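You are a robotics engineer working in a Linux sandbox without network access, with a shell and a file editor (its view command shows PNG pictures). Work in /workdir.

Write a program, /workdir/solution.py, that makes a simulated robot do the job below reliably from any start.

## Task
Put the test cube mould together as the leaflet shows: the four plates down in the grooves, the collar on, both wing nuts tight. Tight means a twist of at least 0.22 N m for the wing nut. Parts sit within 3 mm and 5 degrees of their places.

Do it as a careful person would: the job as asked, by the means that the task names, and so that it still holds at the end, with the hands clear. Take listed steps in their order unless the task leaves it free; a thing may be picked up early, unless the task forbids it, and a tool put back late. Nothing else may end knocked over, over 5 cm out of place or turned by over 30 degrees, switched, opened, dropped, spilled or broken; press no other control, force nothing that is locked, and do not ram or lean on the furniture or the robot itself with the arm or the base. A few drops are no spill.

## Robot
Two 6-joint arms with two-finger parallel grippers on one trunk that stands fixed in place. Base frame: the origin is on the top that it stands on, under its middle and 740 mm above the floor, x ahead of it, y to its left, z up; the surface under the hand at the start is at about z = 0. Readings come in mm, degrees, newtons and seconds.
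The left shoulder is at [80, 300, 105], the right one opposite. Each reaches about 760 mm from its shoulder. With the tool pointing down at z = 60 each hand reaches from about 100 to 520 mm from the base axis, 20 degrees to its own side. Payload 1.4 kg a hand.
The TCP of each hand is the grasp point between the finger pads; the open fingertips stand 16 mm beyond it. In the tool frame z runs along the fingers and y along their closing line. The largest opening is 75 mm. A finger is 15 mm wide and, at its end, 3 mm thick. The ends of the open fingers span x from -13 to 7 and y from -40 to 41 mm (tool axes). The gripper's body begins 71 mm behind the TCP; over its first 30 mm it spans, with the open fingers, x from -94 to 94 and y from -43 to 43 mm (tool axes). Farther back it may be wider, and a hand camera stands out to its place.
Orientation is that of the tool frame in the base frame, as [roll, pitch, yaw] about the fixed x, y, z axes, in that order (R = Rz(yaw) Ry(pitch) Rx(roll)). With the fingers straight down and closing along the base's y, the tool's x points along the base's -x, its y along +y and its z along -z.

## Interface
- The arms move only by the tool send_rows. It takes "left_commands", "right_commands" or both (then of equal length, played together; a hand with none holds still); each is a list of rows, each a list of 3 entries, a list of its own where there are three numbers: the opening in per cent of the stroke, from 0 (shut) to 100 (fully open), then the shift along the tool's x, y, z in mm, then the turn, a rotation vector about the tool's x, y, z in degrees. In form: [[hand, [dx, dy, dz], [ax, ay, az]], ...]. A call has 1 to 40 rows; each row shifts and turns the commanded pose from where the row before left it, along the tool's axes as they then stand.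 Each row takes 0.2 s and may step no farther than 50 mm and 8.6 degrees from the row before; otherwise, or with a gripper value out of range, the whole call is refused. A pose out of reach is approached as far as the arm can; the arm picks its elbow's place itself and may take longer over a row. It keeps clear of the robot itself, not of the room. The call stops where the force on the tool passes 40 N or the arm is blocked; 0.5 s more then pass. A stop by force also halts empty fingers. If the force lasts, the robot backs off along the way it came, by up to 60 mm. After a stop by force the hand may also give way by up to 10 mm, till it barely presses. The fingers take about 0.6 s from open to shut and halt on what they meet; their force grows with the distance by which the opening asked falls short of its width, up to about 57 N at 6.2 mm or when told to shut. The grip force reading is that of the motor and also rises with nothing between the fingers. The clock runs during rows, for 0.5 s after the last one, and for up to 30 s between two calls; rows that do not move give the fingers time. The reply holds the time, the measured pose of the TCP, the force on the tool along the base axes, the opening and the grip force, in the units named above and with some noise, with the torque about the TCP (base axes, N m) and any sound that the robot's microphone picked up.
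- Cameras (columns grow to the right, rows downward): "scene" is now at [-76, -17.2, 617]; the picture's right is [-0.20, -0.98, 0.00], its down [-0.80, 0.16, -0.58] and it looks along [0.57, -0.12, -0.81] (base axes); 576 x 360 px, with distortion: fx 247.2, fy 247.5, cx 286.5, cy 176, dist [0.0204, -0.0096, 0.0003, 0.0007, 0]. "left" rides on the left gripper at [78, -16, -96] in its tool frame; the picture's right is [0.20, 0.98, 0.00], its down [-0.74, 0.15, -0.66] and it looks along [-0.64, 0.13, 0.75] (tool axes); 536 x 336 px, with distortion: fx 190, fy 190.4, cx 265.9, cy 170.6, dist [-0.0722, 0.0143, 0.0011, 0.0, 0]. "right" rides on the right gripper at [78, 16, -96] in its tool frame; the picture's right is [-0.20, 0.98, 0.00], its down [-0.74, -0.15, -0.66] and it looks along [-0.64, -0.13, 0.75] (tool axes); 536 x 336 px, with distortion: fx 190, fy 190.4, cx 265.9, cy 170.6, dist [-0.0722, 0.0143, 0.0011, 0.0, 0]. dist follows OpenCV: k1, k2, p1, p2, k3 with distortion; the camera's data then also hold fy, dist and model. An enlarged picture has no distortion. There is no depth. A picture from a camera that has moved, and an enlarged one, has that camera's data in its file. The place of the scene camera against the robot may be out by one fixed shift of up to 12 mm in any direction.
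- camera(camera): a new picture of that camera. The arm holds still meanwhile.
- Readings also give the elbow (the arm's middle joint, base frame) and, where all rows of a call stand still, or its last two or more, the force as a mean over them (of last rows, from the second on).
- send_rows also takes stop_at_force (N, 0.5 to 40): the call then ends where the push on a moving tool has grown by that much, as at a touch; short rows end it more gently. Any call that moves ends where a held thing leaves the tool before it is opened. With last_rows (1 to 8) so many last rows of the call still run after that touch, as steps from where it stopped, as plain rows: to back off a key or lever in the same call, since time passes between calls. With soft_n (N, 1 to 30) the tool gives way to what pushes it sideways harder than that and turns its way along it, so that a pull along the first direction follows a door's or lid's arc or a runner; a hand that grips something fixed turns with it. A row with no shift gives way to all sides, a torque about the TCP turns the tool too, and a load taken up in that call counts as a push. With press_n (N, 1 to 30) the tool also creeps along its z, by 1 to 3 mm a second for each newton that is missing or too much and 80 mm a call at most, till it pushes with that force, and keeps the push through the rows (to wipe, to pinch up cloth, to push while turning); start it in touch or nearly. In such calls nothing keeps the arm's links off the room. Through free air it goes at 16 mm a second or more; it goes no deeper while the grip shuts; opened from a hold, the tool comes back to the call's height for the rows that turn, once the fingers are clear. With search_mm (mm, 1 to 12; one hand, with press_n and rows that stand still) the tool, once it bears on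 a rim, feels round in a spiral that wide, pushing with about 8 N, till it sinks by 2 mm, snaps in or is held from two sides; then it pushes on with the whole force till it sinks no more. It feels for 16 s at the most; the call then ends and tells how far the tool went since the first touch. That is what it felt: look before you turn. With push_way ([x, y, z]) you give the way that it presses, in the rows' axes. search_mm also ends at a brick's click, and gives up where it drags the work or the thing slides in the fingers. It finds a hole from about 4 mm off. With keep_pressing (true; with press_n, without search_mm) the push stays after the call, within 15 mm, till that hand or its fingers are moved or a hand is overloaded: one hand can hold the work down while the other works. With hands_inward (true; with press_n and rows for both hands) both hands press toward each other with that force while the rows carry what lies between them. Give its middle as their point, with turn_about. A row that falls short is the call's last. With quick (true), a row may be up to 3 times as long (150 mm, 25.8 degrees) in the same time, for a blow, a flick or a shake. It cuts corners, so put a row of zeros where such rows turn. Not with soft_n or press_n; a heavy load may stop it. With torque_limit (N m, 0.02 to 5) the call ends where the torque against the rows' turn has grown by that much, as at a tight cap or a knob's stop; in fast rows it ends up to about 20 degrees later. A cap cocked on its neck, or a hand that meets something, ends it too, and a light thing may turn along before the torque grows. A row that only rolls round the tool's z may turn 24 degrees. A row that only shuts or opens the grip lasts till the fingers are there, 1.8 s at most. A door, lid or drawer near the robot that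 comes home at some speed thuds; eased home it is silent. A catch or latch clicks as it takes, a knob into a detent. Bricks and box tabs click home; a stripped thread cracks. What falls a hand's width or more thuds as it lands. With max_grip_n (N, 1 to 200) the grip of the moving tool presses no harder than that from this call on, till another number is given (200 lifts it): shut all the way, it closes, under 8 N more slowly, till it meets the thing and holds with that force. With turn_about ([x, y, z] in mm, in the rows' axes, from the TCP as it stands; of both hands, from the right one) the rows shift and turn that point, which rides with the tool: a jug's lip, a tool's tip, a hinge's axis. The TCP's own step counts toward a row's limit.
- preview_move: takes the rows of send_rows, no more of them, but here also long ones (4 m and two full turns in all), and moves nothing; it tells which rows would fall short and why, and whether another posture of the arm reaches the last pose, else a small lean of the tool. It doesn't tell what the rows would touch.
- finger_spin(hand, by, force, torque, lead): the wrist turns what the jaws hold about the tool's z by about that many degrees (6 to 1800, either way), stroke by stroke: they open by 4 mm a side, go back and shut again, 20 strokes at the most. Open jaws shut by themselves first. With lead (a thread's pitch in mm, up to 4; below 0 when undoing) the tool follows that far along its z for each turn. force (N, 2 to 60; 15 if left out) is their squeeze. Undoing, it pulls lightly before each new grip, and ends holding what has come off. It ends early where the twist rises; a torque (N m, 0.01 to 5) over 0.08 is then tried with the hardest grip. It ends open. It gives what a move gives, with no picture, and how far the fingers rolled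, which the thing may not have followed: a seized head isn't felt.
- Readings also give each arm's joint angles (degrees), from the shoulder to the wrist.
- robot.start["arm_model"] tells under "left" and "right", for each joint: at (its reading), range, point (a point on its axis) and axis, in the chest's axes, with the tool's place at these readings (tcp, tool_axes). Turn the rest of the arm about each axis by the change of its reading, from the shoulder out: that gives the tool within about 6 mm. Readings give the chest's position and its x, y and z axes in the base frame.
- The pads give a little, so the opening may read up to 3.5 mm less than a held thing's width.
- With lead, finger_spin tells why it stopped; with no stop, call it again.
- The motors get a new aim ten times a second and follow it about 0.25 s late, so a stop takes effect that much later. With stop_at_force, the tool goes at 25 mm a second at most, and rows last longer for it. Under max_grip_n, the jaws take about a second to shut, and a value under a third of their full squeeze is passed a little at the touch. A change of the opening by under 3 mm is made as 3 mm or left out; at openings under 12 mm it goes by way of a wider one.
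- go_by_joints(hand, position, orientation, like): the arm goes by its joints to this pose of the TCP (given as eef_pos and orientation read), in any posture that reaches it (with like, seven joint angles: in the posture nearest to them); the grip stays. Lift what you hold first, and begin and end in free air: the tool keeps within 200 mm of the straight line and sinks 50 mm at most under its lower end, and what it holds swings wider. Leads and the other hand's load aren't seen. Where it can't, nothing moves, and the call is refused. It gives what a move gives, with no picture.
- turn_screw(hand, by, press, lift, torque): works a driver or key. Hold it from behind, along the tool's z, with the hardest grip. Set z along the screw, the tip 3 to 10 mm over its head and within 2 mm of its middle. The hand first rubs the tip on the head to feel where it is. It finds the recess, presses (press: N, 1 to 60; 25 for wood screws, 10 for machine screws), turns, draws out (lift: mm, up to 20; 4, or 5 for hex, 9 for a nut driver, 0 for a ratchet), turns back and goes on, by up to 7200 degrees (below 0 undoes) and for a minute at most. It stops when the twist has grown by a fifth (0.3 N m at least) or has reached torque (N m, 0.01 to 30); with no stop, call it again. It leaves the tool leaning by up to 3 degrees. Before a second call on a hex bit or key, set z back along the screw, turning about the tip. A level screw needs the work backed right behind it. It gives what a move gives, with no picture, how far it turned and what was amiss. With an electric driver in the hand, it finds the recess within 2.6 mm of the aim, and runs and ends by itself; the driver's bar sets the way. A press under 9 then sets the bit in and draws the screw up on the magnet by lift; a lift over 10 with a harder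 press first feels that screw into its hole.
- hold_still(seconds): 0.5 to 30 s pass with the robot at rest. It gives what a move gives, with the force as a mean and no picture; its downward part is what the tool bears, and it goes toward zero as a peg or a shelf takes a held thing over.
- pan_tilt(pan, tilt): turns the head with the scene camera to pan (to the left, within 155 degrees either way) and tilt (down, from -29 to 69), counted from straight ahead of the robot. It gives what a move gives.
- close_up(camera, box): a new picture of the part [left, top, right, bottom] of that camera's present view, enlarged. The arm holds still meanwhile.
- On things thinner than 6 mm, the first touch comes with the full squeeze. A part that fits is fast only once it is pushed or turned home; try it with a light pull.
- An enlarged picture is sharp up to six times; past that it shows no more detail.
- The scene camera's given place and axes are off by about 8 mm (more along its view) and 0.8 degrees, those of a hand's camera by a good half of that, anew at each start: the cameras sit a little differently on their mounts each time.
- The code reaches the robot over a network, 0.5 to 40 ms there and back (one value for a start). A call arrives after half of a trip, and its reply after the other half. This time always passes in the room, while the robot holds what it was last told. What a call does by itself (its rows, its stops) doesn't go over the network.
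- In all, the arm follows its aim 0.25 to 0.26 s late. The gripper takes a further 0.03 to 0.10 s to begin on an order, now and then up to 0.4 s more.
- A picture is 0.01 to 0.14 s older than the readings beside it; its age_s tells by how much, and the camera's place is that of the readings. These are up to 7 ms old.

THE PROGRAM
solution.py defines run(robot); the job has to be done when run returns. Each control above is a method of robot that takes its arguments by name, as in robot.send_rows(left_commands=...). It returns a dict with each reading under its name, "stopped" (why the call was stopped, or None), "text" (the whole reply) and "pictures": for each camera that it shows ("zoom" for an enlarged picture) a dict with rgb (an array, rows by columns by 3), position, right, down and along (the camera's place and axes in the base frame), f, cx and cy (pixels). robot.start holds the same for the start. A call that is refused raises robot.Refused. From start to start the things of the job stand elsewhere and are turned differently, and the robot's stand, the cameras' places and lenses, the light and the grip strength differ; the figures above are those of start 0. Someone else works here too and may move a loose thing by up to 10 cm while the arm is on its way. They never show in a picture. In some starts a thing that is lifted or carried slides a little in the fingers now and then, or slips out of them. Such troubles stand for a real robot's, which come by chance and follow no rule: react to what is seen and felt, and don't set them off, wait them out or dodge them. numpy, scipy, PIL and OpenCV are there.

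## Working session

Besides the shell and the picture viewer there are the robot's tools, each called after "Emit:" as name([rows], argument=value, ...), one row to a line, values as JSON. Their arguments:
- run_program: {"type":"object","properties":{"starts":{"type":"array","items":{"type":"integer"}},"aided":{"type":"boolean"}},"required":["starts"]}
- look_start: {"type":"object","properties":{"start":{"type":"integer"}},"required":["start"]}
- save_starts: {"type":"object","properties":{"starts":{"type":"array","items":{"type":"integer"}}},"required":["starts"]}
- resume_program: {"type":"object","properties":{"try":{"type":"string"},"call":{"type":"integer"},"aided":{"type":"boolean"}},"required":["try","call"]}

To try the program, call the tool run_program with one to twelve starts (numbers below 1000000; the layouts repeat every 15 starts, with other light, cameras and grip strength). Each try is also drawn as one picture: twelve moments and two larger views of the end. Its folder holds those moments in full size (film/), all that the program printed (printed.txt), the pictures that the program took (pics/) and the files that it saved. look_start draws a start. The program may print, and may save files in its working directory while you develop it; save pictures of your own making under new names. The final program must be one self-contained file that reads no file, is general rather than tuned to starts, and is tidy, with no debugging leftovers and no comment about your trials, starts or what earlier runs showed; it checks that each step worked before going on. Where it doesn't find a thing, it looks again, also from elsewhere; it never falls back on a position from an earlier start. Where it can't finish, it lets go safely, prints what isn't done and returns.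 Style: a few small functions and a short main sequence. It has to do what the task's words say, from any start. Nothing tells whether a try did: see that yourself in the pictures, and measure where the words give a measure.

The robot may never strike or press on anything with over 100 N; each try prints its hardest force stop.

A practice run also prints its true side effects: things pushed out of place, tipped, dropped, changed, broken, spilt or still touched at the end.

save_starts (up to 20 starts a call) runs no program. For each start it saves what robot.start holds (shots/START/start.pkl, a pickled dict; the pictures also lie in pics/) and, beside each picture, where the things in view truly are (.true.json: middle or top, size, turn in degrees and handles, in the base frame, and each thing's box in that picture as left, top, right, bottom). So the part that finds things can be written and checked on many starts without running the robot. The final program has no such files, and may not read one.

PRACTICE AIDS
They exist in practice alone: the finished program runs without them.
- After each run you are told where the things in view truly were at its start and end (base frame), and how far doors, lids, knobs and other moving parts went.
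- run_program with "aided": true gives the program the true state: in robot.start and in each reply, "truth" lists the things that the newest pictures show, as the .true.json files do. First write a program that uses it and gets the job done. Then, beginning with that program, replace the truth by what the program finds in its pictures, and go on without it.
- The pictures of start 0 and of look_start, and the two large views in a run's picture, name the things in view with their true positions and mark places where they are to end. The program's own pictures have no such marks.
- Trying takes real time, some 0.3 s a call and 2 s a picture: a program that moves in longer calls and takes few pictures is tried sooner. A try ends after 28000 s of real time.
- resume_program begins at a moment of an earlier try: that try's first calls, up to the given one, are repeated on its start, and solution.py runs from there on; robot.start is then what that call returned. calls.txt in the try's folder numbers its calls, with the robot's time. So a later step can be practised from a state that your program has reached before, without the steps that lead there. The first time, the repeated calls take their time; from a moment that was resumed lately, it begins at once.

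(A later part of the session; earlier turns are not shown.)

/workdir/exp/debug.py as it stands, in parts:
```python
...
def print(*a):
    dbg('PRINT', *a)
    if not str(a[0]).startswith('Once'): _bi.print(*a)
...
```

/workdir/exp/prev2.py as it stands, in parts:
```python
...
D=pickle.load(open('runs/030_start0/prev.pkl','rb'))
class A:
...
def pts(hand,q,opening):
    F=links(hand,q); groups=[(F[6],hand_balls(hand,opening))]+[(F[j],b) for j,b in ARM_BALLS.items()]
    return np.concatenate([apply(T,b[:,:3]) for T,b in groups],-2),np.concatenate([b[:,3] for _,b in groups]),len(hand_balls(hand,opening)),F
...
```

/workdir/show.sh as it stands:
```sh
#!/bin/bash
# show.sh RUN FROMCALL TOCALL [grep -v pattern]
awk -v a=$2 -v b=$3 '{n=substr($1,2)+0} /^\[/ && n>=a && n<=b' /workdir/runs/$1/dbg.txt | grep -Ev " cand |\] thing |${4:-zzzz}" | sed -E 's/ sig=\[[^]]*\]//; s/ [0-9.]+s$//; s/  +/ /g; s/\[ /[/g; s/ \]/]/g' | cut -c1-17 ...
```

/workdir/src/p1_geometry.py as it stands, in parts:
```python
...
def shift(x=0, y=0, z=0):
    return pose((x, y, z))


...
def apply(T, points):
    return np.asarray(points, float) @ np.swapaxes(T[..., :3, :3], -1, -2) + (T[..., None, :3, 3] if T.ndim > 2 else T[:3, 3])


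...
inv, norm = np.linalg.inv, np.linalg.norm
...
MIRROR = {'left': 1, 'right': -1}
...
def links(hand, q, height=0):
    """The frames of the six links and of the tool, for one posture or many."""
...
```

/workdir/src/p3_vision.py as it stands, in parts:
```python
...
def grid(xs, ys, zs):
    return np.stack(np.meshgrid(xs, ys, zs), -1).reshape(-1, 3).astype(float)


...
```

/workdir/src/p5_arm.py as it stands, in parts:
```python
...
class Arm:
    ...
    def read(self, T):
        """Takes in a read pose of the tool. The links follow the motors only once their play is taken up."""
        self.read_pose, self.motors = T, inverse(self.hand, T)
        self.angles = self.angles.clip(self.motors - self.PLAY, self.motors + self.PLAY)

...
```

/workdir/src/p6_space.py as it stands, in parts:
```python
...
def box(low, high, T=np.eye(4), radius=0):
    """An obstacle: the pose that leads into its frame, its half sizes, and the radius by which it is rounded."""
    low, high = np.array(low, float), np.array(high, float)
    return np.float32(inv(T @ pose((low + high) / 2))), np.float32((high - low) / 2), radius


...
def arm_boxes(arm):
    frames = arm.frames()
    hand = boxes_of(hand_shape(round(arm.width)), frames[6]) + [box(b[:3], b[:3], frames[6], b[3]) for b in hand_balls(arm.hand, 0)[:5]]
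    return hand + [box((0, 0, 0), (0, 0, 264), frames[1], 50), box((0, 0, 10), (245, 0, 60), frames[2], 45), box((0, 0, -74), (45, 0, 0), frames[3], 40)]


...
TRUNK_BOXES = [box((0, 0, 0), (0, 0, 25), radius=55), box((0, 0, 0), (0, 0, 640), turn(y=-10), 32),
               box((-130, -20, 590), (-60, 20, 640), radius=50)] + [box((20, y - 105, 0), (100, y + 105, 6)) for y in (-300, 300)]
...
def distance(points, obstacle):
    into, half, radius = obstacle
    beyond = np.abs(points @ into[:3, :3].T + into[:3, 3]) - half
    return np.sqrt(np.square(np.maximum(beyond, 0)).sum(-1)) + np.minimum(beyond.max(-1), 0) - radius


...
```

```bash
cd /workdir && python3 - <<'E'
src=open('exp/prev2.py').read(); exec(src)
i=0
for x,r in zip([x for x in D if x['why']],rows):
    if r[2]>-1: 
        F=links(x['hand'],x['qs'][x['k']]); s=MIRROR[x['hand']]
        print(r[0],r[1],f'{r[2]:.0f}','ball',r[3],'op',r[5],(r[6]*(1,s,1)).round(),'tcp',(F[6][:3,3]*(1,s,1)).round(),'z',(F[6][:3,2]*(1,s,1)).round(1),'q',x['qs'][x['k']].round(),x['k'])
E
```

```text
('other', 'oped') 9 [-37.99 -30.   -20.4   -5.28   2.42] [(np.int64(0), 2), (np.int64(12), 2), (np.int64(53), 1), (np.int64(18), 1), (np.int64(9), 1), (np.int64(14), 1), (np.int64(29), 1)]
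('other', 'oupper') 69 [-46.46 -34.54  -6.63  16.94  34.3 ] [(np.int64(71), 17), (np.int64(53), 13), (np.int64(57), 11), (np.int64(0), 6), (np.int64(9), 5), (np.int64(6), 4), (np.int64(49), 3), (np.int64(5), 2)]
('robot', 'foot') 24 [-42.97 -29.16  -6.82   0.14   2.32] [(np.int64(11), 7), (np.int64(9), 4), (np.int64(14), 3), (np.int64(12), 3), (np.int64(15), 2), (np.int64(0), 2), (np.int64(54), 1), (np.int64(24), 1)]
('robot', 'mast') 224 [-54.13 -37.98 -15.85   0.66  15.1 ] [(np.int64(71), 58), (np.int64(0), 41), (np.int64(57), 23), (np.int64(53), 22), (np.int64(7), 15), (np.int64(5), 10), (np.int64(69), 7), (np.int64(60), 6)]
('robot', 'oped') 16 [-35.49 -21.3   -1.64  17.37  20.81] [(np.int64(9), 4), (np.int64(11), 3), (np.int64(45), 2), (np.int64(57), 2), (np.int64(14), 2), (np.int64(48), 1), (np.int64(53), 1), (np.int64(49), 1)]
('robot', 'oupper') 9 [-30.87 -28.04 -14.63  11.07  19.73] [(np.int64(53), 4), (np.int64(71), 1), (np.int64(32), 1), (np.int64(54), 1), (np.int64(49), 1), (np.int64(57), 1)]
('robot', 'ped') 13 [-25.76 -24.68  -9.15  13.92  15.31] [(np.int64(14), 6), (np.int64(11), 4), (np.int64(15), 1), (np.int64(12), 1), (np.int64(37), 1)]
('robot', 'upper') 186 [-42.75 -36.86 -25.05  -1.87  26.83] [(np.int64(0), 117), (np.int64(44), 9), (np.int64(56), 9), (np.int64(48), 7), (np.int64(60), 6), (np.int64(52), 5), (np.int64(32), 3), (np.int64(43), 3)]
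61
[[  85.  -16. -105.   31.]
 [  45.    0. -130.   24.]
 [   0.    0. -135.   24.]
 [ -44.    0. -130.   38.]
 [ -44.    0. -170.   38.]
 [ -66.  -22.  -98.   28.]
 [ -22.  -22.  -98.   28.]
 [ -66.   22.  -98.   28.]
 [ -22.   22.  -98.   28.]]
robot mast 5 ball 53 op 52 [-13.  44. 179.] tcp [43. 17. 89.] z [-0.4 -0.1 -0.9] q [ 86.   1. 112.  64.  64. -80.] 31
robot oped 21 ball 11 op 52 [ 102. -239.   64.] tcp [ 106. -207.   64.] z [-0.4 -0.4 -0.8] q [71. 40. 77. 45. 60. 86.] 26
other oupper 34 ball 6 op 0 [  77. -178.  282.] tcp [  76. -196.  181.] z [ 0.1 -0.4 -0.9] q [85. 34. 51. 69. 95. 66.] 39
robot oupper 3 ball 71 op 52 [  98. -216.  240.] tcp [ 101. -207.   61.] z [ 0.3 -0.2 -0.9] q [ 86.  44.  59.  63. 106.  79.] 32
robot oped 8 ball 48 op 75 [  50. -234.  115.] tcp [  27. -198.   74.] z [-0.3 -0.3 -0.9] q [83. 38. 72. 57. 72. 99.] 34
other oupper 17 ball 71 op 0 [  81. -187.  331.] tcp [  88. -214.  154.] z [ 0.3 -0.4 -0.9] q [ 87.  35.  56.  65. 107.  85.] 36
other oped 2 ball 53 op 52 [  86. -240.  112.] tcp [ 182. -240.   62.] z [ 0.1 -0.4 -0.9] q [ 82.  47.  57.  49.  94. -57.] 30
robot ped 15 ball 14 op 75 [ 76. 233.  35.] tcp [ 70. 197.  14.] z [-0.2  0.8 -0.6] q [ 70.  30. 125.  79.  94.  57.] 29
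robot oped 20 ball 9 op 75 [  65. -226.   52.] tcp [  66. -184.   51.] z [ 0.  -0.4 -0.9] q [84. 32. 83. 44. 88. 77.] 30
robot upper 12 ball 50 op 75 [106. 225.  90.] tcp [ 78. 188.  42.] z [-0.4  0.4 -0.8] q [ 51.   4. 134.  78.  85.  75.] 24
other oupper 29 ball 71 op 0 [  77. -170.  348.] tcp [ 128. -124.  173.] z [ 0.4 -0.2 -0.9] q [ 88.  35.  49.  81. 111.  10.] 33
robot mast 1 ball 7 op 52 [ 26.  16. 188.] tcp [95.  0. 91.] z [ 0.1 -0.4 -0.9] q [ 94. -15. 131.  38.  95. -80.] 26
robot upper 4 ball 44 op 0 [103. 235.  94.] tcp [ 99. 235.  70.] z [-0.2  0.3 -0.9] q [ 49. -16. 137.  79.  94.  37.] 25
robot oped 7 ball 9 op 75 [  79. -242.   38.] tcp [ 102. -210.   25.] z [-0.5 -0.4 -0.8] q [72. 53. 61. 50. 53. 37.] 36
robot upper 7 ball 43 op 75 [ 71. 219. 101.] tcp [ 48. 187.  69.] z [-0.3  0.4 -0.9] q [ 65.  -3. 132.  81.  82.  58.] 29
robot upper 27 ball 8 op 0 [114. 195. 143.] tcp [ 82. 188.  46.] z [-0.2  0.2 -1. ] q [ 55. -17. 140.  72.  89.  71.] 32
other oupper 0 ball 57 op 52 [ 111. -273.  210.] tcp [ 178. -228.  136.] z [ 0.4 -0.5 -0.8] q [ 87.  36.  66.  43. 110. -61.] 26
other oupper 13 ball 71 op 75 [  72. -188.  296.] tcp [ 195. -177.  158.] z [ 0.6 -0.4 -0.7] q [ 89.  32.  69.  49. 126. -47.] 16
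other oupper 2 ball 53 op 52 [  77. -239.  182.] tcp [ 115. -169.  107.] z [ 0.2 -0.3 -0.9] q [ 87.  40.  54.  68. 103.   8.] 23
other oupper 17 ball 71 op 52 [  63. -178.  314.] tcp [ 165. -122.  166.] z [ 0.5 -0.2 -0.8] q [ 90.  35.  56.  76. 123. -18.] 34
robot upper 10 ball 51 op 52 [100. 225.  91.] tcp [ 93. 199.  45.] z [-0.3  0.3 -0.9] q [ 49. -11. 138.  76.  91.  79.] 31
robot mast 7 ball 67 op 0 [ 28.  -4. 325.] tcp [  37. -186.   72.] z [-0.  -0.5 -0.9] q [ 96.  29.  83.  37.  92. -32.] 31
robot upper 13 ball 60 op 75 [ 97. 217. 118.] tcp [ 92. 194.  44.] z [ 0.4  0.2 -0.9] q [ 92. -14. 139.  70. 115.  58.] 32
robot upper 21 ball 52 op 0 [111. 218. 108.] tcp [105. 216.  72.] z [-0.3  0.2 -0.9] q [ 36. -17. 136.  81.  89.  63.] 30
other oupper 20 ball 71 op 0 [  68. -178.  315.] tcp [ 187. -140.  184.] z [ 0.5 -0.1 -0.9] q [ 89.  36.  53.  81. 120. -75.] 26
robot mast 9 ball 14 op 0 [24. 15. 95.] tcp [ 37.  19. 103.] z [-0.5 -0.2 -0.8] q [ 66.  -2. 125.  57.  54.  90.] 36
robot oped 11 ball 9 op 52 [  86. -241.   85.] tcp [  89. -214.   69.] z [-0.8 -0.6 -0.3] q [67. 48. 90. -1. 21. 84.] 34
robot upper 8 ball 0 op 0 [ 58. 207. 175.] tcp [108. 213.  49.] z [-0.3  0.1 -0.9] q [ 38. -11. 139.  70.  83.  24.] 30
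robot ped 15 ball 11 op 75 [ 72. 233.  51.] tcp [108. 219.  35.] z [-0.6  0.3 -0.7] q [ 53.  13. 131.  78.  74. -57.] 39
other oupper 25 ball 53 op 0 [  63. -203.  267.] tcp [ 134. -167.  202.] z [ 0.3 -0.5 -0.8] q [ 90.  27.  60.  61. 110. -30.] 23
other oupper 3 ball 5 op 0 [  96. -228.  282.] tcp [  98. -229.  162.] z [ 0.1 -0.6 -0.8] q [85. 37. 52. 55. 92. 19.] 27
robot foot 2 ball 9 op 0 [ 9. 29. 74.] tcp [12. 36. 87.] z [-0.4 -0.3 -0.9] q [ 78.  -8. 128.  47.  65.  57.] 21
other oupper 3 ball 71 op 52 [  87. -208.  272.] tcp [ 143. -229.  102.] z [ 0.6 -0.3 -0.7] q [ 87.  38.  64.  52. 123.  79.] 31
robot mast 0 ball 53 op 75 [-34.  42. 251.] tcp [  6.  21. 147.] z [-0.6 -0.1 -0.8] q [ 86.  -2. 104.  70.  51. -64.] 36
other oupper 2 ball 53 op 0 [  42. -226.  243.] tcp [  74. -189.  153.] z [ 0.4 -0.5 -0.7] q [ 98.  28.  71.  47. 121.  12.] 33
robot mast -1 ball 71 op 52 [  6.  55. 214.] tcp [  2. 172.  68.] z [-0.   0.2 -1. ] q [103.  -9. 129.  71.  87.  27.] 24
other oupper 21 ball 71 op 0 [  39. -165.  357.] tcp [ -38. -176.  196.] z [-0.2 -0.4 -0.9] q [93. 30. 56. 70. 79. 84.] 34
robot oped 7 ball 57 op 0 [  56. -232.  122.] tcp [ 107. -191.   44.] z [ 0.2 -0.5 -0.9] q [ 91.  34.  84.  34. 102. -37.] 34
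robot mast 2 ball 53 op 75 [-89.  24. 281.] tcp [-53.  73. 185.] z [ 0.  -0.5 -0.9] q [121. -19. 109.  64. 106.  39.] 34
robot mast 5 ball 71 op 52 [-94.  68. 357.] tcp [-57. 116. 179.] z [-0.1 -0.1 -1. ] q [124. -10. 100.  80.  88. -12.] 4
robot mast 3 ball 58 op 75 [-78.  32. 254.] tcp [-68.  91. 179.] z [-0.2 -0.2 -1. ] q [125. -11. 101.  73.  90. -23.] 4
robot upper 7 ball 0 op 0 [ 62. 198. 175.] tcp [ 20. 198.  45.] z [ 0.3  0.3 -0.9] q [129.  -1. 134.  72.  93. -36.] 19
robot mast 4 ball 71 op 52 [-82.  71. 347.] tcp [-69. 130. 169.] z [-0.2 -0.1 -1. ] q [122. -12. 105.  77.  82.  -2.] 2
robot upper 7 ball 52 op 0 [ 52. 217. 109.] tcp [ 53. 210.  72.] z [ 0.1  0.1 -1. ] q [ 84. -34. 140.  78.  98.  65.] 37
robot mast -1 ball 71 op 0 [-80.  66. 340.] tcp [-43. 124. 164.] z [-0.  -0.1 -1. ] q [121. -11. 105.  80.  93.  10.] 5
robot mast 0 ball 71 op 0 [-84.  67. 350.] tcp [-73.  90. 163.] z [-0.2 -0.3 -0.9] q [122. -14. 108.  66.  86. -11.] 3
robot mast 7 ball 71 op 0 [-100.   66.  350.] tcp [-78. 132. 174.] z [-0.2 -0.  -1. ] q [124.  -8. 100.  80.  84.   2.] 2
robot mast 4 ball 7 op 0 [-61.  63. 271.] tcp [-71. 106. 159.] z [-0.1 -0.2 -1. ] q [124. -12. 107.  71.  95.  17.] 5
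robot mast 2 ball 71 op 52 [-80.  70. 362.] tcp [-67. 126. 182.] z [-0.2 -0.1 -1. ] q [121. -12. 101.  79.  83.  -3.] 4
robot mast 3 ball 71 op 0 [-71.  72. 325.] tcp [-84. 129. 147.] z [-0.2 -0.1 -1. ] q [120. -15. 113.  68.  82.  23.] 8
robot mast 2 ball 7 op 0 [-65.  60. 278.] tcp [-31.  95. 168.] z [ 0.  -0.2 -1. ] q [123. -12. 105.  75.  98. -16.] 7
robot mast -0 ball 71 op 52 [-78.  69. 374.] tcp [-65. 114. 192.] z [-0.1 -0.2 -1. ] q [121. -12.  99.  80.  92.  23.] 5
robot mast 4 ball 71 op 0 [-92.  67. 338.] tcp [-76. 130. 161.] z [-0.2 -0.1 -1. ] q [123. -10. 105.  76.  83.  -0.] 3
robot mast -1 ball 71 op 52 [-88.  66. 372.] tcp [-71. 105. 189.] z [-0.2 -0.2 -1. ] q [122. -11.  99.  77.  84. -13.] 3
robot mast 5 ball 71 op 0 [-101.   61.  328.] tcp [-63. 108. 150.] z [-0.1 -0.2 -1. ] q [124.  -9. 106.  73.  91.  -3.] 6
robot upper 5 ball 48 op 0 [ 15. 232. 102.] tcp [ 13. 242.  66.] z [ 0.   0.5 -0.8] q [123. -13. 136.  85.  73. -76.] 31
robot mast 4 ball 71 op 0 [-89.  68. 336.] tcp [-67.  98. 151.] z [-0.2 -0.2 -1. ] q [123. -13. 109.  67.  87. -14.] 5
robot mast 15 ball 71 op 52 [-15.  83. 195.] tcp [ 16. 210.  61.] z [ 0.2  0.3 -0.9] q [109. -10. 134.  75.  94.  34.] 22
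robot mast -1 ball 58 op 75 [-61.  38. 237.] tcp [-58. 102. 166.] z [-0.1 -0.2 -1. ] q [124. -11. 104.  74.  90. -17.] 5
robot mast 1 ball 71 op 0 [-87.  66. 342.] tcp [-58. 123. 164.] z [-0.1 -0.1 -1. ] q [122. -10. 104.  78.  89.   5.] 5
other oupper -0 ball 53 op 75 [ 131. -286.  112.] tcp [ 220. -269.   44.] z [ 0.3 -0.7 -0.7] q [ 81.  40.  90.   2. 100. -89.] 30
robot oped 14 ball 57 op 0 [ 108. -239.   90.] tcp [  64. -163.   37.] z [-0.6 -0.1 -0.8] q [77. 59. 44. 78. 53.  1.] 36
robot foot 2 ball 12 op 52 [ 44. -24.  56.] tcp [47. -3. 78.] z [-0.8  0.1 -0.6] q [ 65.  30. 102.  82.  50.  75.] 27
robot ped 11 ball 14 op 52 [ 88. 242.  26.] tcp [110. 240.  48.] z [-0.   0.8 -0.6] q [ 69.  22. 130.  82. 107.  36.] 28
other oupper 11 ball 71 op 0 [  81. -195.  296.] tcp [  99. -182.  116.] z [ 0.4 -0.2 -0.9] q [ 88.  39.  55.  72. 110.  74.] 29
other oupper 18 ball 71 op 75 [  56. -176.  313.] tcp [ 111. -115.  143.] z [ 0.3 -0.2 -0.9] q [ 90.  36.  54.  80. 109.   2.] 24
other oupper 8 ball 15 op 75 [ 129. -284.   96.] tcp [ 112. -246.   97.] z [-0.6 -0.4 -0.7] q [ 75.  55.  37.  66.  46. -54.] 23
other oupper 8 ball 53 op 0 [  81. -231.  275.] tcp [ 134. -204.  192.] z [-0.  -0.5 -0.9] q [ 84.  37.  43.  70.  86. -55.] 20
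robot upper 9 ball 56 op 52 [ 88. 220.  81.] tcp [ 53. 175.  40.] z [-0.3 -0.2 -0.9] q [ 55. -30. 150.  58.  70.  30.] 34
robot foot 1 ball 11 op 52 [19. 42. 58.] tcp [32. 33. 86.] z [-0.3 -0.7 -0.6] q [ 69. -33. 158.  12.  59.  83.] 37
robot upper 11 ball 24 op 52 [ 46. 222.  83.] tcp [ 23. 206.  72.] z [ 0.1  0.4 -0.9] q [ 98.  -7. 131.  79.  91.  38.] 25
robot oupper 9 ball 53 op 75 [  51. -235.  151.] tcp [  79. -180.   55.] z [-0.1 -0.4 -0.9] q [ 89.  30.  85.  40.  81. -55.] 35
robot oupper 20 ball 53 op 75 [  65. -223.  153.] tcp [ 101. -196.   49.] z [-0.1 -0.6 -0.8] q [ 86.  24. 102.  15.  79. -63.] 33
other oupper 1 ball 57 op 52 [  39. -225.  264.] tcp [  20. -175.  170.] z [-0.  -0.5 -0.9] q [92. 28. 63. 60. 90. 39.] 33
robot upper 1 ball 0 op 52 [ -0. 233. 187.] tcp [ 42. 181.  68.] z [ 0.1  0.3 -1. ] q [ 98.  -7. 129.  74.  94.  18.] 17
other oupper 4 ball 53 op 75 [ 138. -299.  122.] tcp [ 152. -246.   22.] z [-0.3 -0.4 -0.9] q [ 77.  53.  52.  54.  65. -66.] 39
robot mast 1 ball 71 op 0 [-78.  68. 327.] tcp [-99. 152. 160.] z [-0.3  0.  -1. ] q [121. -12. 109.  75.  75.  25.] 4
robot mast 4 ball 71 op 75 [-97.  67. 372.] tcp [-91. 118. 192.] z [-0.1 -0.2 -1. ] q [124.  -9.  97.  80.  91.  34.] 7
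robot mast 3 ball 71 op 52 [-88.  69. 362.] tcp [-72. 127. 183.] z [-0.2 -0.1 -1. ] q [123. -10. 100.  80.  83.  -4.] 2
robot upper 0 ball 0 op 52 [-22. 315. 147.] tcp [ 42. 221.  72.] z [ 0.4 -0.1 -0.9] q [131. -26. 140.  79. 114.  47.] 21
robot upper 25 ball 7 op 0 [  7. 194. 138.] tcp [ 89. 177.  52.] z [ 0.3  0.3 -0.9] q [112. -12. 139.  76. 100. -90.] 30
robot mast -0 ball 71 op 0 [-71.  67. 302.] tcp [-25. 149. 139.] z [ 0.1 -0.  -1. ] q [119. -10. 111.  82.  95.  18.] 4
robot mast -1 ball 71 op 0 [-65.  68. 299.] tcp [-44. 150. 131.] z [-0.1  0.  -1. ] q [118. -13. 114.  76.  84.   5.] 4
robot mast 14 ball 71 op 52 [-27.  84. 204.] tcp [ 43. 192.  72.] z [ 0.1  0.3 -0.9] q [112. -10. 131.  79.  87. -49.] 29
robot mast 1 ball 71 op 52 [-70.  70. 339.] tcp [-71. 115. 156.] z [-0.3 -0.1 -0.9] q [119. -15. 110.  69.  79. -11.] 5
robot mast 5 ball 71 op 0 [-84.  72. 354.] tcp [-54.  94. 170.] z [-0.2 -0.2 -1. ] q [122. -14. 106.  71.  89. -21.] 3
robot upper 3 ball 52 op 0 [ 13. 236. 108.] tcp [ 17. 234.  71.] z [ 0.2  0.2 -1. ] q [142. -23. 139.  80.  87. -54.] 32
```

```bash
cd /workdir && cat > exp/prev3.py <<'E'
__name__='x'; exec(open('exp/prev2.py').read())
M=np.diag([1,-1,1,1.])
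def frames(x,idx):
    F=links(x['hand'],x['qs'][idx])
    return [M@T@M for T in F] if x['hand']=='right' else F
free=[frames(x,[i for i in range(x['k']) if i>x['k']-4 or i%3==0]) for x in D if x['k']>0]
free=[np.concatenate([f[j] for f in free]) for j in range(7)]
fop=np.concatenate([[x['opening']]*len([i for i in range(x['k']) if i>x['k']-4 or i%3==0]) for x in D if x['k']>0])
B=[x for x in D if x['why'] and x['k']>0]
blk=[np.array([frames(x,[x['k']])[j][0] for x in B]) for j in range(7)]
why=np.array([x['why'] for x in B]); bop=np.array([x['opening'] for x in B])
def seg(P,a,b):
    a,b=np.array(a,float),np.array(b,float); t=np.clip((P-a)@(b-a)/max((b-a)@(b-a),1e-9),0,1); return norm(P-a-t[...,None]*(b-a),axis=-1)
OF=links('right',D[0]['other'])
if True:
  print(len(fop),len(B),OF[1][:3,3],OF[2][:3,3])
  segs={'mast':((0,0,0),(-111,0,630)),'mastv':((0,0,0),(0,0,120)),'mast2':((-20,0,0),(-111,0,630)),'mast3':((0,0,0),(-76,0,617)),'foot':((0,0,0),(0,0,30)),'ped':((60,300,0),(60,300,60)),'ped2':((60,300,0),(60,300,105)),
     'oped':((60,-300,0),(60,-300,60)),'oped2':((60,-300,0),(60,-300,105)),'oupper':(OF[1][:3,3],OF[2][:3,3]),'ofore':(OF[2][:3,3],OF[3][:3,3]),'upper':None}
  cands=[(6,grid(np.arange(-104,110,15),np.arange(-48,49,16),np.arange(-240,21,15))),(2,grid(np.linspace(0,245,8),[0],[0,30,60])),(3,grid([0,45],[0],[0,-37,-74]))]
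  res=[]
  for j,P in cands:
    Pf,Pb=np.float32(apply(free[j],P)),np.float32(apply(blk[j],P))
    for name,s in segs.items():
        if s is None:
            if j!=6: continue
            df,db=(seg(apply(inv(F[1]),X),(0,0,0),(0,0,264)) for F,X in ((free,Pf),(blk,Pb)))
        else: df,db=seg(Pf,*s),seg(Pb,*s)
        th=np.sort(df,0)[2]; ex=db<th+1
        res+=[(j,P[i],name,th[i],ex[:,i]) for i in range(len(P)) if ex[:,i].sum()>1]
  left=np.ones(len(B),bool)
  for it in range(30):
    r=max(res,key=lambda r:(r[4]&left).sum()); print(r[:4],(r[4]&left).sum(),r[4].sum(),(why[r[4]]=='other').sum()); left&=~r[4]
  print(left.sum())
E
python3 - < exp/prev3.py
```

```text
12286 550 [  76.34 -311.53  105.  ] [  19.53 -271.44  359.68]
(6, array([106., -16., -75.]), 'upper', np.float64(15.95925943839698)) 22 22 0
(6, array([ -59.,    0., -120.]), 'oupper', np.float64(97.53377039527058)) 19 19 18
(6, array([-14.,   0., -30.]), 'ped2', np.float64(78.75979094956512)) 15 15 0
(6, array([-14., -16., -75.]), 'mastv', np.float64(51.391428104998724)) 14 14 0
(6, array([-104.,   16.,  -90.]), 'mast', np.float64(23.22523228622132)) 13 13 0
(6, array([-74., -48., -60.]), 'mast2', np.float64(21.249615446491756)) 13 14 0
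(6, array([ 106.,  -32., -150.]), 'mast2', np.float64(21.92322000916538)) 11 11 0
(6, array([1., 0., 0.]), 'oupper', np.float64(56.168542328644456)) 11 13 13
(6, array([  1.,  32., -75.]), 'upper', np.float64(54.639715788549154)) 11 13 0
(3, array([ 45.,   0., -74.]), 'oupper', np.float64(90.12831442579314)) 11 16 13
(6, array([ 16., -16.,  15.]), 'foot', np.float64(41.577584878553466)) 10 14 0
(6, array([ 16., -16., -30.]), 'ped2', np.float64(56.48238171017561)) 10 13 0
(6, array([ 61.,  48., -75.]), 'upper', np.float64(12.641022331321476)) 10 10 0
(6, array([-14.,   0., -45.]), 'mast', np.float64(51.12410479767683)) 9 10 0
(6, array([-104.,   48.,  -60.]), 'mast', np.float64(15.334230473502984)) 9 9 0
(6, array([-59.,   0., -75.]), 'mastv', np.float64(61.74812183834172)) 8 14 0
(6, array([-89., -16., -45.]), 'mast2', np.float64(25.302473619624337)) 8 11 0
(6, array([106.,   0., -75.]), 'upper', np.float64(9.272643727266146)) 8 9 0
(6, array([ -29.,  -32., -210.]), 'mast', np.float64(18.387085632569487)) 7 7 0
(6, array([-59., -16., -60.]), 'oped', np.float64(103.96428476607895)) 7 10 3
(6, array([-14.,   0.,   0.]), 'oped2', np.float64(62.456065495792295)) 7 9 7
(6, array([106., -48., -90.]), 'upper', np.float64(12.089615497370854)) 7 7 0
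(6, array([ 16.,  32., -15.]), 'upper', np.float64(23.99744415364987)) 7 7 0
(6, array([-14.,   0.,   0.]), 'mastv', np.float64(33.82568205478467)) 6 9 0
(6, array([106.,   0., -30.]), 'ped2', np.float64(11.208079732619884)) 6 7 0
(6, array([ -74.,  -16., -135.]), 'mast', np.float64(31.29614195095576)) 5 8 0
(6, array([-14.,  16., -60.]), 'mast', np.float64(48.87122579031246)) 5 5 0
(6, array([-74.,  48., -45.]), 'mast', np.float64(21.19176158000137)) 5 8 0
(6, array([  76.,  -32., -120.]), 'mast3', np.float64(20.242036505693626)) 5 9 0
(6, array([-89.,   0., -45.]), 'ped2', np.float64(97.13897200421366)) 5 6 0
266
```

```bash
cd /workdir && cp -r src src_028
for s in 31 32 33 42; do echo == $s; grep -n -B7 -E "TROUBLE the .* (was not caught|stopped|met something)" runs/028_start$s/dbg.txt | grep -E "line|settle|TROUBLE|STOPPED|swing" | cut -c1-200 | sed -E 's/  +/ /g' | head -40; done
```

```text
== 31
646-[487 t1290] line left miss [-0.2 -0.4 -2.2 -0.1 -0.1 -0.2] F=[ 5.7 -1.3 1.5] w=33.8 
647-[488 t1291] line left miss [ 1.1 0.4 1.4 -0.1 -0.3 0. ] F=[-4.6 0. -1.4] w=33.8 
648-[489 t1292] line left miss [-2.2 0.3 -1.9 0.1 0.5 -0. ] F=[ 4.8 -0.7 2.1] w=33.8 
649-[489 t1292] settle left (465.5,239.1,123.7|179.7,13.0,-109.0) miss [-2.2 0.3 -1.9 0.1 0.5 -0. ]
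650-[490 t1294] line left {'stop_at_force': 22} miss [ 2.1 -0.5 3.7 0.1 -0.1 -0. ] F=[ 6.4 -0.7 1.4] w=33.8 
652:[492 t1297] TROUBLE the nut was not caught
761-[591 t1515] swing left n=1 to [-30.4 5.4 121.8 24. 69.3 -32.8] miss [-0.1 -0.2 0.4 -0.3 0.1 -0.1]
763-[593 t1516] line left {'stop_at_force': 25} miss [-0.2 0.5 -0. 0.2 0.1 0.1] F=[ 0.2 -0.5 1.6] w=52.3 
764-[593 t1516] settle left (386.8,449.4,31.8|-180.0,35.5,172.1) miss [-0.2 0.5 -0. 0.2 0.1 0.1]
765-[594 t1518] line left {'stop_at_force': 22} miss [-1.3 -1.3 3.8 -0.2 0.2 -0.1] F=[-7. -2.2 18.7] w=52.0 
767:[596 t1521] TROUBLE the nut was not caught
825-[634 t1622] TROUBLE the left arm fell short of its aim
828-[637 t1641] STOPPED send_rows stopped in row 11 (left hand): the held thing left the tool; the commanded pose is now the measured one
829:[637 t1641] TROUBLE the left arm was stopped on its way
== 32
774-[563 t1326] line right miss [ 1.1 0.3 -1.5 -0.1 -0.3 0.1] F=[-5. -5. -2.6] w=33.8 
775-[564 t1327] line right miss [ 0.7 0.3 -0.9 -0. -0.2 0.3] F=[1.2 1.2 1. ] w=33.8 
776-[564 t1327] settle right (377.7,-61.5,123.9|179.7,13.2,-73.2) miss [ 0.7 0.3 -0.9 -0. -0.2 0.3]
777-[565 t1329] line right {'stop_at_force': 22} miss [-2.1 -0.4 3.7 0.1 0.2 -0.2] F=[-0.6 -0.6 0.8] w=33.8 
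779:[567 t1332] TROUBLE the nut was not caught
== 33
565-[330 t930] swing left n=2 to [ -3.7 25.4 110.8 80.4 94.1 -5.5] miss [-0.5 -0.7 0.2 0.4 0.5 -0.4]
567-[332 t932] line left {'stop_at_force': 25} miss [-1.8 2.1 2.8 0.2 0.5 0.2] F=[-0.1 -0.2 2.3] w=52.1 
568-[333 t933] line left miss [-0.5 0.9 0. 0. 0.3 0.1] F=[1.3 0.9 0.8] w=52.1 
569-[333 t933] settle left (226.0,326.7,34.2|180.0,-36.5,177.2) miss [-0.5 0.9 0. 0. 0.3 0.1]
570-[334 t934] line left {'stop_at_force': 22} miss [-1.7 0. 4.1 0. 0.4 -0.1] F=[3.2 0. 9.3] w=52.1 
572:[336 t938] TROUBLE the nut was not caught
584-[350 t978] swing left n=1 to [ -4.6 25.9 110.5 81.5 93.6 -4.6] miss [-0.4 -0.5 0.5 -0.3 0.1 -0.1]
586-[352 t980] line left {'stop_at_force': 25} miss [-2.3 -1.2 0.4 0.1 0.3 -0.2] F=[-0.4 -0.2 2.3] w=52.1 
587-[353 t981] line left miss [-0.4 0.2 -0.5 -0.2 0.2 0.2] F=[-0.6 -0.9 0.9] w=52.1 
588-[353 t981] settle left (223.3,326.3,33.3|180.0,-36.4,178.0) miss [-0.4 0.2 -0.5 -0.2 0.2 0.2]
589-[354 t982] line left {'stop_at_force': 22} miss [-2.1 -0.2 5.2 -0.2 0.8 0. ] F=[ 5.7 -1.1 10.5] w=51.9 
591:[356 t986] TROUBLE the nut was not caught
637-[393 t1077] STOPPED send_rows stopped in row 3 (left hand): the force on the tool passed its limit at 40 N (the readings are from after the stop); the commanded pose is now the measured one
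639-[393 t1077] line left miss [ 1.1 0.5 -0.5 0.3 0.4 -0.2] F=[-2.4 -1.1 1.3] w=37.8 stopped in row 3 (left hand): the force on the tool passed its limit at 40 N (the readings are from after th
640:[393 t1077] TROUBLE the left hand met something
== 42
427-[285 t794] line left miss [-1.5 2.9 4.3 0.9 0.5 0.1] F=[ 0.5 -8.5 23.4] w=51.1 
428-[286 t795] STOPPED send_rows stopped in row 1 (left hand): the force on the tool passed its limit at 40 N (the readings are from after the stop); the commanded pose is now the measured one
434:[288 t799] TROUBLE the nut was not caught
909-[522 t1386] line right miss [-0. -0.1 -0.8 0.1 -0.3 -0.1] F=[-4.6 -2.9 -1.2] w=56.9 
910-[522 t1386] settle right (352.1,-158.0,136.0|179.7,0.2,-97.2) miss [-0. -0.1 -0.8 0.1 -0.3 -0.1]
912-[523 t1388] line right {'stop_at_force': 22} miss [ 2.7 1.4 -3.6 0.1 -0.3 -0.1] F=[2. 2.4 1.4] w=56.9 
916:[525 t1392] TROUBLE the nut was not caught
```

```bash
cd /workdir && ./show.sh 028_start33 384 400 'fit#' ; grep -h STOPPED runs/028_start*/dbg.txt | grep -v "left the tool" | sed -E 's/.*\): //' | cut -c1-60 | sort | uniq -c; for s in runs/028_start*; do grep -B3 "passed its limit at 40" $s/dbg.txt | grep -E "swing|STOPPED" | cut -c1-140 | sed "s|^|$s |"; done; grep -h "\] cal" runs/028_start*/dbg.txt | sed -E 's/.*gap//'
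```

```text
[384 t1067] swing left n=3 to [85.5 -39.5 136.1 82.7 150.2 89.2] miss [2.3 2.4 -1.3 2.3 -0.9 3.8]
[386 t1070] swing left n=1 to [85.7 -39.9 141.9 77.6 150.2 89.5] miss [-0.1 0.5 -0.3 -0.2 -0.2 1.5]
[388 t1070] held moved [0. 0.3 0. 0.1 1.5 -0.4] w 37.8
[389 t1072] line left miss [-0.9 0.7 -0.6 0.5 -0.2 -0.2] F=[0.9 -1.3 1.3] w=37.8 
[390 t1073] line left miss [0.7 -2.2 0.9 -0.7 -0.2 0.1] F=[-1.2 0. -2.1] w=37.8 
[391 t1074] line left miss [0.7 -0.3 0.6 -0.3 -0.1 0.] F=[-0.1 -2. 0.6] w=37.8 
[391 t1074] settle left (190.2,205.3,114.9|178.8,61.3,-177.0) miss [0.7 -0.3 0.6 -0.3 -0.1 0.]
[392 t1074] held moved [0. 0. 0.1 -0. 0.4 -0.] w 37.8
[392 t1074] SIGHT [0.5 4.1 3.6 -1.1 -0.8 -0.2] ekf [0.4 0.7 7. -0.3 -0.3 0.]
[393 t1077] STOPPED send_rows stopped in row 3 (left hand): the force on the tool passed its limit at 40 N (the readings are from after the stop); the commanded pose is n
[393 t1077] text: send_rows stops so far: 1, the hardest at 40 N
[393 t1077] line left miss [1.1 0.5 -0.5 0.3 0.4 -0.2] F=[-2.4 -1.1 1.3] w=37.8 stopped in row 3 (left hand): the force on the tool passed its limit at 40 N (the readings
[393 t1077] TROUBLE the left hand met something
[393 t1077] PRINT Once more: the left hand met something
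[393 t1077] PLAN 0.3 insert left (120.0,0.0,85.5|0.0,0.0,-165.0)
[394 t1081] text: send_rows stops so far: 1, the hardest at 40 N
[394 t1081] swing left n=1 to [88. -38. 142.3 79.9 152. 94.2] miss [-1.9 -0.5 1.2 -3.9 0.2 -4.]
[396 t1081] held moved [1. -0.3 -3.2 0.2 -15. -1.] w 37.8
[397 t1084] text: send_rows stops so far: 1, the hardest at 40 N
[397 t1084] line left miss [4.1 -3.1 3.3 -0.2 -1.3 -0.9] F=[-0.5 0.6 -1.4] w=37.8 
[398 t1085] text: send_rows stops so far: 1, the hardest at 40 N
[398 t1085] line left miss [0.9 0.2 1.2 0.4 0.1 -0.7] F=[-0.6 -0.1 -1.9] w=37.8 
[399 t1086] text: send_rows stops so far: 1, the hardest at 40 N
[399 t1086] line left miss [-0.1 0.4 -0.4 0.3 0.4 0.1] F=[2. 1.7 0.4] w=37.8 
[399 t1086] settle left (195.1,205.9,115.7|177.9,46.7,-178.0) miss [-0.1 0.4 -0.4 0.3 0.4 0.1]
[400 t1086] held moved [0.2 -0.1 -0.2 0.3 0.5 -0.8] w 37.8
[400 t1086] SIGHT [0.2 1.8 5.8 -1. -1.3 0.3] ekf [0.5 -0.8 6.4 -0.9 -0.7 0.4]
      2 the force on the tool passed its limit at 40 N (the readings
     28 the torque grew by the amount asked; the commanded pose is n
runs/028_start33 [393 t1077] STOPPED send_rows stopped in row 3 (left hand): the force on the tool passed its limit at 40 N (the readings are from after the 
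runs/028_start42 [286 t795] STOPPED send_rows stopped in row 1 (left hand): the force on the tool passed its limit at 40 N (the readings are from after the s
 [0.3 1.6 1.3 3.  4.1 4.6]
 [0.2 4.8 7.  8.4 3.1 4.6]
 [0.9 2.4 1.3 3.2 3.3 4.5]
 [0.4 2.2 0.9 2.5 4.1 4.5]
 [0.1 2.5 3.2 7.1 3.2 3.7]
 [0.5 2.5 1.5 2.2 2.9 4.3]
 [0.3 2.1 0.5 4.6 2.9 6.4]
 [1.1 1.1 1.5 3.1 2.6 6.7]
 [0.5 1.4 0.  5.7 4.7 3.4]
 [1.1 1.6 1.  4.3 4.  4.9]
 [0.7 2.8 2.1 3.4 2.7 4.9]
 [1.  2.8 2.4 4.7 5.7 3.4]
 [0.6 1.2 1.6 5.5 6.9 5.1]
 [0.1 2.5 2.7 4.3 2.2 4. ]
 [0.6 2.1 1.6 1.9 3.5 3. ]
 [0.6 1.5 0.7 2.7 4.4 4.9]
 [0.3 2.5 1.6 7.1 3.2 5. ]
 [0.2 2.  1.2 3.9 3.9 1.9]
 [1.  1.8 1.  5.2 3.9 7.3]
 [0.4 1.7 1.8 6.  4.1 2.4]
 [0.3 2.2 0.  4.4 5.4 5.4]
 [1.3 1.6 1.2 2.9 4.8 3.3]
 [0.3 2.2 1.3 0.5 6.5 4.6]
 [1.1 2.2 1.  2.7 3.5 4.8]
```

```bash
cd /workdir && ./show.sh 028_start38 120 175 'fit#|line|settle|notch' | head -50; ls runs/028_start38/states
```

```text
[121 t343] swing left n=1 to [132.5 -10.6 124.3 66.3 90. 31.5] miss [-0.3 0.4 -0.4 0.1 0.1 -0.4]
[128 t351] grip left 0 -> 9.0 force 54.0
[130 t354] held moved [-0.3 0.5 -0.4 0.8 0.4 0.2] w 9.0
[130 t354] PLAN 0.0 insert left (0.0,29.5,8.0|0.0,0.0,180.0)
[130 t354] TROUBLE the left arm finds no free way
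[130 t354] PRINT Once more: the left arm finds no free way
[130 t354] PLAN 0.0 insert left (0.0,29.5,8.0|0.0,0.0,180.0)
[130 t354] TROUBLE the left arm finds no free way
[130 t354] PRINT Once more: the left arm finds no free way
[130 t354] PLAN 0.0 insert left (0.0,29.5,8.0|0.0,0.0,180.0)
[130 t354] TROUBLE the left arm finds no free way
[130 t354] PRINT Once more: the left arm finds no free way
[130 t354] PLAN 0.0 insert left (0.0,29.5,8.0|0.0,0.0,180.0)
[130 t354] TROUBLE the left arm finds no free way
[130 t354] PRINT Once more: the left arm finds no free way
[130 t354] PLAN 0.0 insert left (0.0,29.5,8.0|0.0,0.0,180.0)
[130 t354] TROUBLE the left arm finds no free way
[130 t354] PRINT Once more: the left arm finds no free way
[130 t354] PLAN 0.0 insert left (0.0,29.5,8.0|0.0,0.0,180.0)
[130 t354] TROUBLE the left arm finds no free way
[130 t354] PRINT Once more: the left arm finds no free way
[130 t354] PLAN 0.0 insert left (0.0,29.5,8.0|0.0,0.0,180.0)
[130 t354] TROUBLE the left arm finds no free way
[130 t354] PRINT Once more: the left arm finds no free way
[130 t354] PLAN 0.0 insert left (0.0,29.5,8.0|0.0,0.0,180.0)
[130 t354] TROUBLE the left arm finds no free way
[130 t354] PRINT Once more: the left arm finds no free way
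[130 t354] PLAN 0.0 insert left (0.0,29.5,8.0|0.0,0.0,180.0)
[130 t354] TROUBLE the left arm finds no free way
[130 t354] PRINT Once more: the left arm finds no free way
[130 t354] PLAN 0.0 insert left (0.0,29.5,8.0|0.0,0.0,180.0)
[130 t354] TROUBLE the left arm finds no free way
[130 t354] PRINT Once more: the left arm finds no free way
[130 t354] PLAN 0.0 insert left (0.0,29.5,8.0|0.0,0.0,180.0)
[130 t354] TROUBLE the left arm finds no free way
[130 t354] PRINT Once more: the left arm finds no free way
[130 t354] TROUBLE too much has gone wrong
[130 t354] PRINT Giving up: too much has gone wrong. Not done: 1 x side, 4 x plate, 1 x collar, 2 x nut, tightening the nuts
[130 t354] PUT_AWAY left
[132 t400] swing left n=4 to [38.6 -10.7 124.7 66.9 90.1 112.8] miss [-0.2 0.2 -0.4 1.3 1.3 0.1]
[133 t400] held moved [-0.1 -0.2 0.2 -0.6 -0.5 -0.1] w 9.0
[137 t408] RELEASE left (215.7,122.8,0.0|0.0,0.0,-106.1)
[138 t409] grip left 31 -> 30.8 force 0.1
[141 t418] swing left n=1 to [-35. -15. 85. 80. 57. 103.] miss [0.1 -0.1 -1. -0.8 -1.2 0.2]
[141 t418] cal left [0.7 0.2 -1.3 -2.1 -0.5 2.2 0.4 0.6 0.4 -0.1 -0.2 0.2 0. -0. -0.1 -0.2 0. -0.] gap [0.6 2.1 1.6 1.9 3.5 3.]
[141 t418] cal right [-2. 0.3 -0.1 1.7 -0.2 -2.2 0. -0. 0. -0.5 0.1 0.3 0.1 0. -0. -0.1 -0.1 0.1] gap [0.6 1.5 0.7 2.7 4.4 4.9]
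[141 t418] real
0085_side2.pkl
0100_side2.pkl
0116_side1.pkl
0116_side2.pkl
0130_side1.pkl
```

```bash
cd /workdir && ./show.sh 028_start39 300 2000 'fit#|line|settle|notch|held' | grep -B6 -A3 -E "fell short" | head -40; cat > exp/prev4.py <<'E'
__name__='x'; exec(open('exp/prev2.py').read())
def G(x,k):
    h=x['hand']; q=x['qs'][k]; P,R,n,F=pts(h,q,x['opening']); o='right' if h=='left' else 'left'
    ab=arm_boxes(A(o,x['other']))
    g={k:(distance(P,b)-R).min() for k,b in dict(foot=TRUNK_BOXES[0],mast=TRUNK_BOXES[1],oped=box((0,0,0),(0,0,105),shift(60,300*MIRROR[o]),52),oupper=ab[-3]).items()}
    g['ped']=(distance(P[:n],box((0,0,0),(0,0,105),shift(60,300*MIRROR[h]),52))-R[:n]).min()
    g['upper']=(distance(apply(inv(F[1]),P[:n]),box((0,0,0),(0,0,264),radius=50))-R[:n]).min()
    g['shoulder']=(norm(P[:n]-F[1][:3,3],axis=1)-R[:n]).min()-50
    return list(g.values())
blk=np.array([G(x,x['k']) for x in D if x['why'] and x['k']>0]); fre=np.array([G(x,k) for x in D for k in range(0,x['k'],2)])
for add in ([0]*7,[3,5,18,25,8,0,10],[3,5,18,25,12,0,18],[3,5,18,25,14,-10,22],[0,3,15,20,6,-10,12]):
    b,f=(blk-add).min(1),(fre-add).min(1)
    print(add,'blocked with gap>',[(t,int((b>t).sum())) for t in (0,5,9,15)],'free excluded',(f<0).sum(),'of',len(f))
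E
python3 - < exp/prev4.py
```

```text
[369 t1059] HOME collar
[369 t1059] PLAN 4.0 pick left nut(77.7,60.7,8.2|90.3,2.7,165.7) g16
[371 t1070] swing right n=1 to [-35. -15. 85. 80. 57. 103.] miss [-0. -0.2 -0.6 1. -0.1 -0.2]
[372 t1072] grip left 52 -> 51.4 force 0.1
[374 t1084] swing left n=1 to [84.9 -12.4 120.3 60.4 85.9 -19.] miss [-0.3 0. 1. -0.8 -0.9 0.1]
[376 t1090] text: send_rows left hand out of reach, approached as far as the arm can: row 24 (row 24: the arm would meet the robot's body; short by 10.0 mm and 0.0 degree
[376 t1090] TROUBLE the left arm fell short of its aim
[376 t1090] PRINT Once more: the left arm fell short of its aim
[376 t1090] PLAN 3.9 pick left nut(77.3,60.5,8.2|90.3,2.4,165.5) g15
[377 t1093] grip left 52 -> 51.4 force 0.0
[378 t1093] REFUSED go_by_joints it found no way there; nothing moved
[0, 0, 0, 0, 0, 0, 0] blocked with gap> [(0, 79), (5, 43), (9, 28), (15, 16)] free excluded 1809 of 15064
[3, 5, 18, 25, 8, 0, 10] blocked with gap> [(0, 24), (5, 9), (9, 4), (15, 2)] free excluded 2366 of 15064
[3, 5, 18, 25, 12, 0, 18] blocked with gap> [(0, 17), (5, 5), (9, 2), (15, 0)] free excluded 2495 of 15064
[3, 5, 18, 25, 14, -10, 22] blocked with gap> [(0, 16), (5, 3), (9, 1), (15, 0)] free excluded 2330 of 15064
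[0, 3, 15, 20, 6, -10, 12] blocked with gap> [(0, 36), (5, 14), (9, 7), (15, 2)] free excluded 1988 of 15064
```

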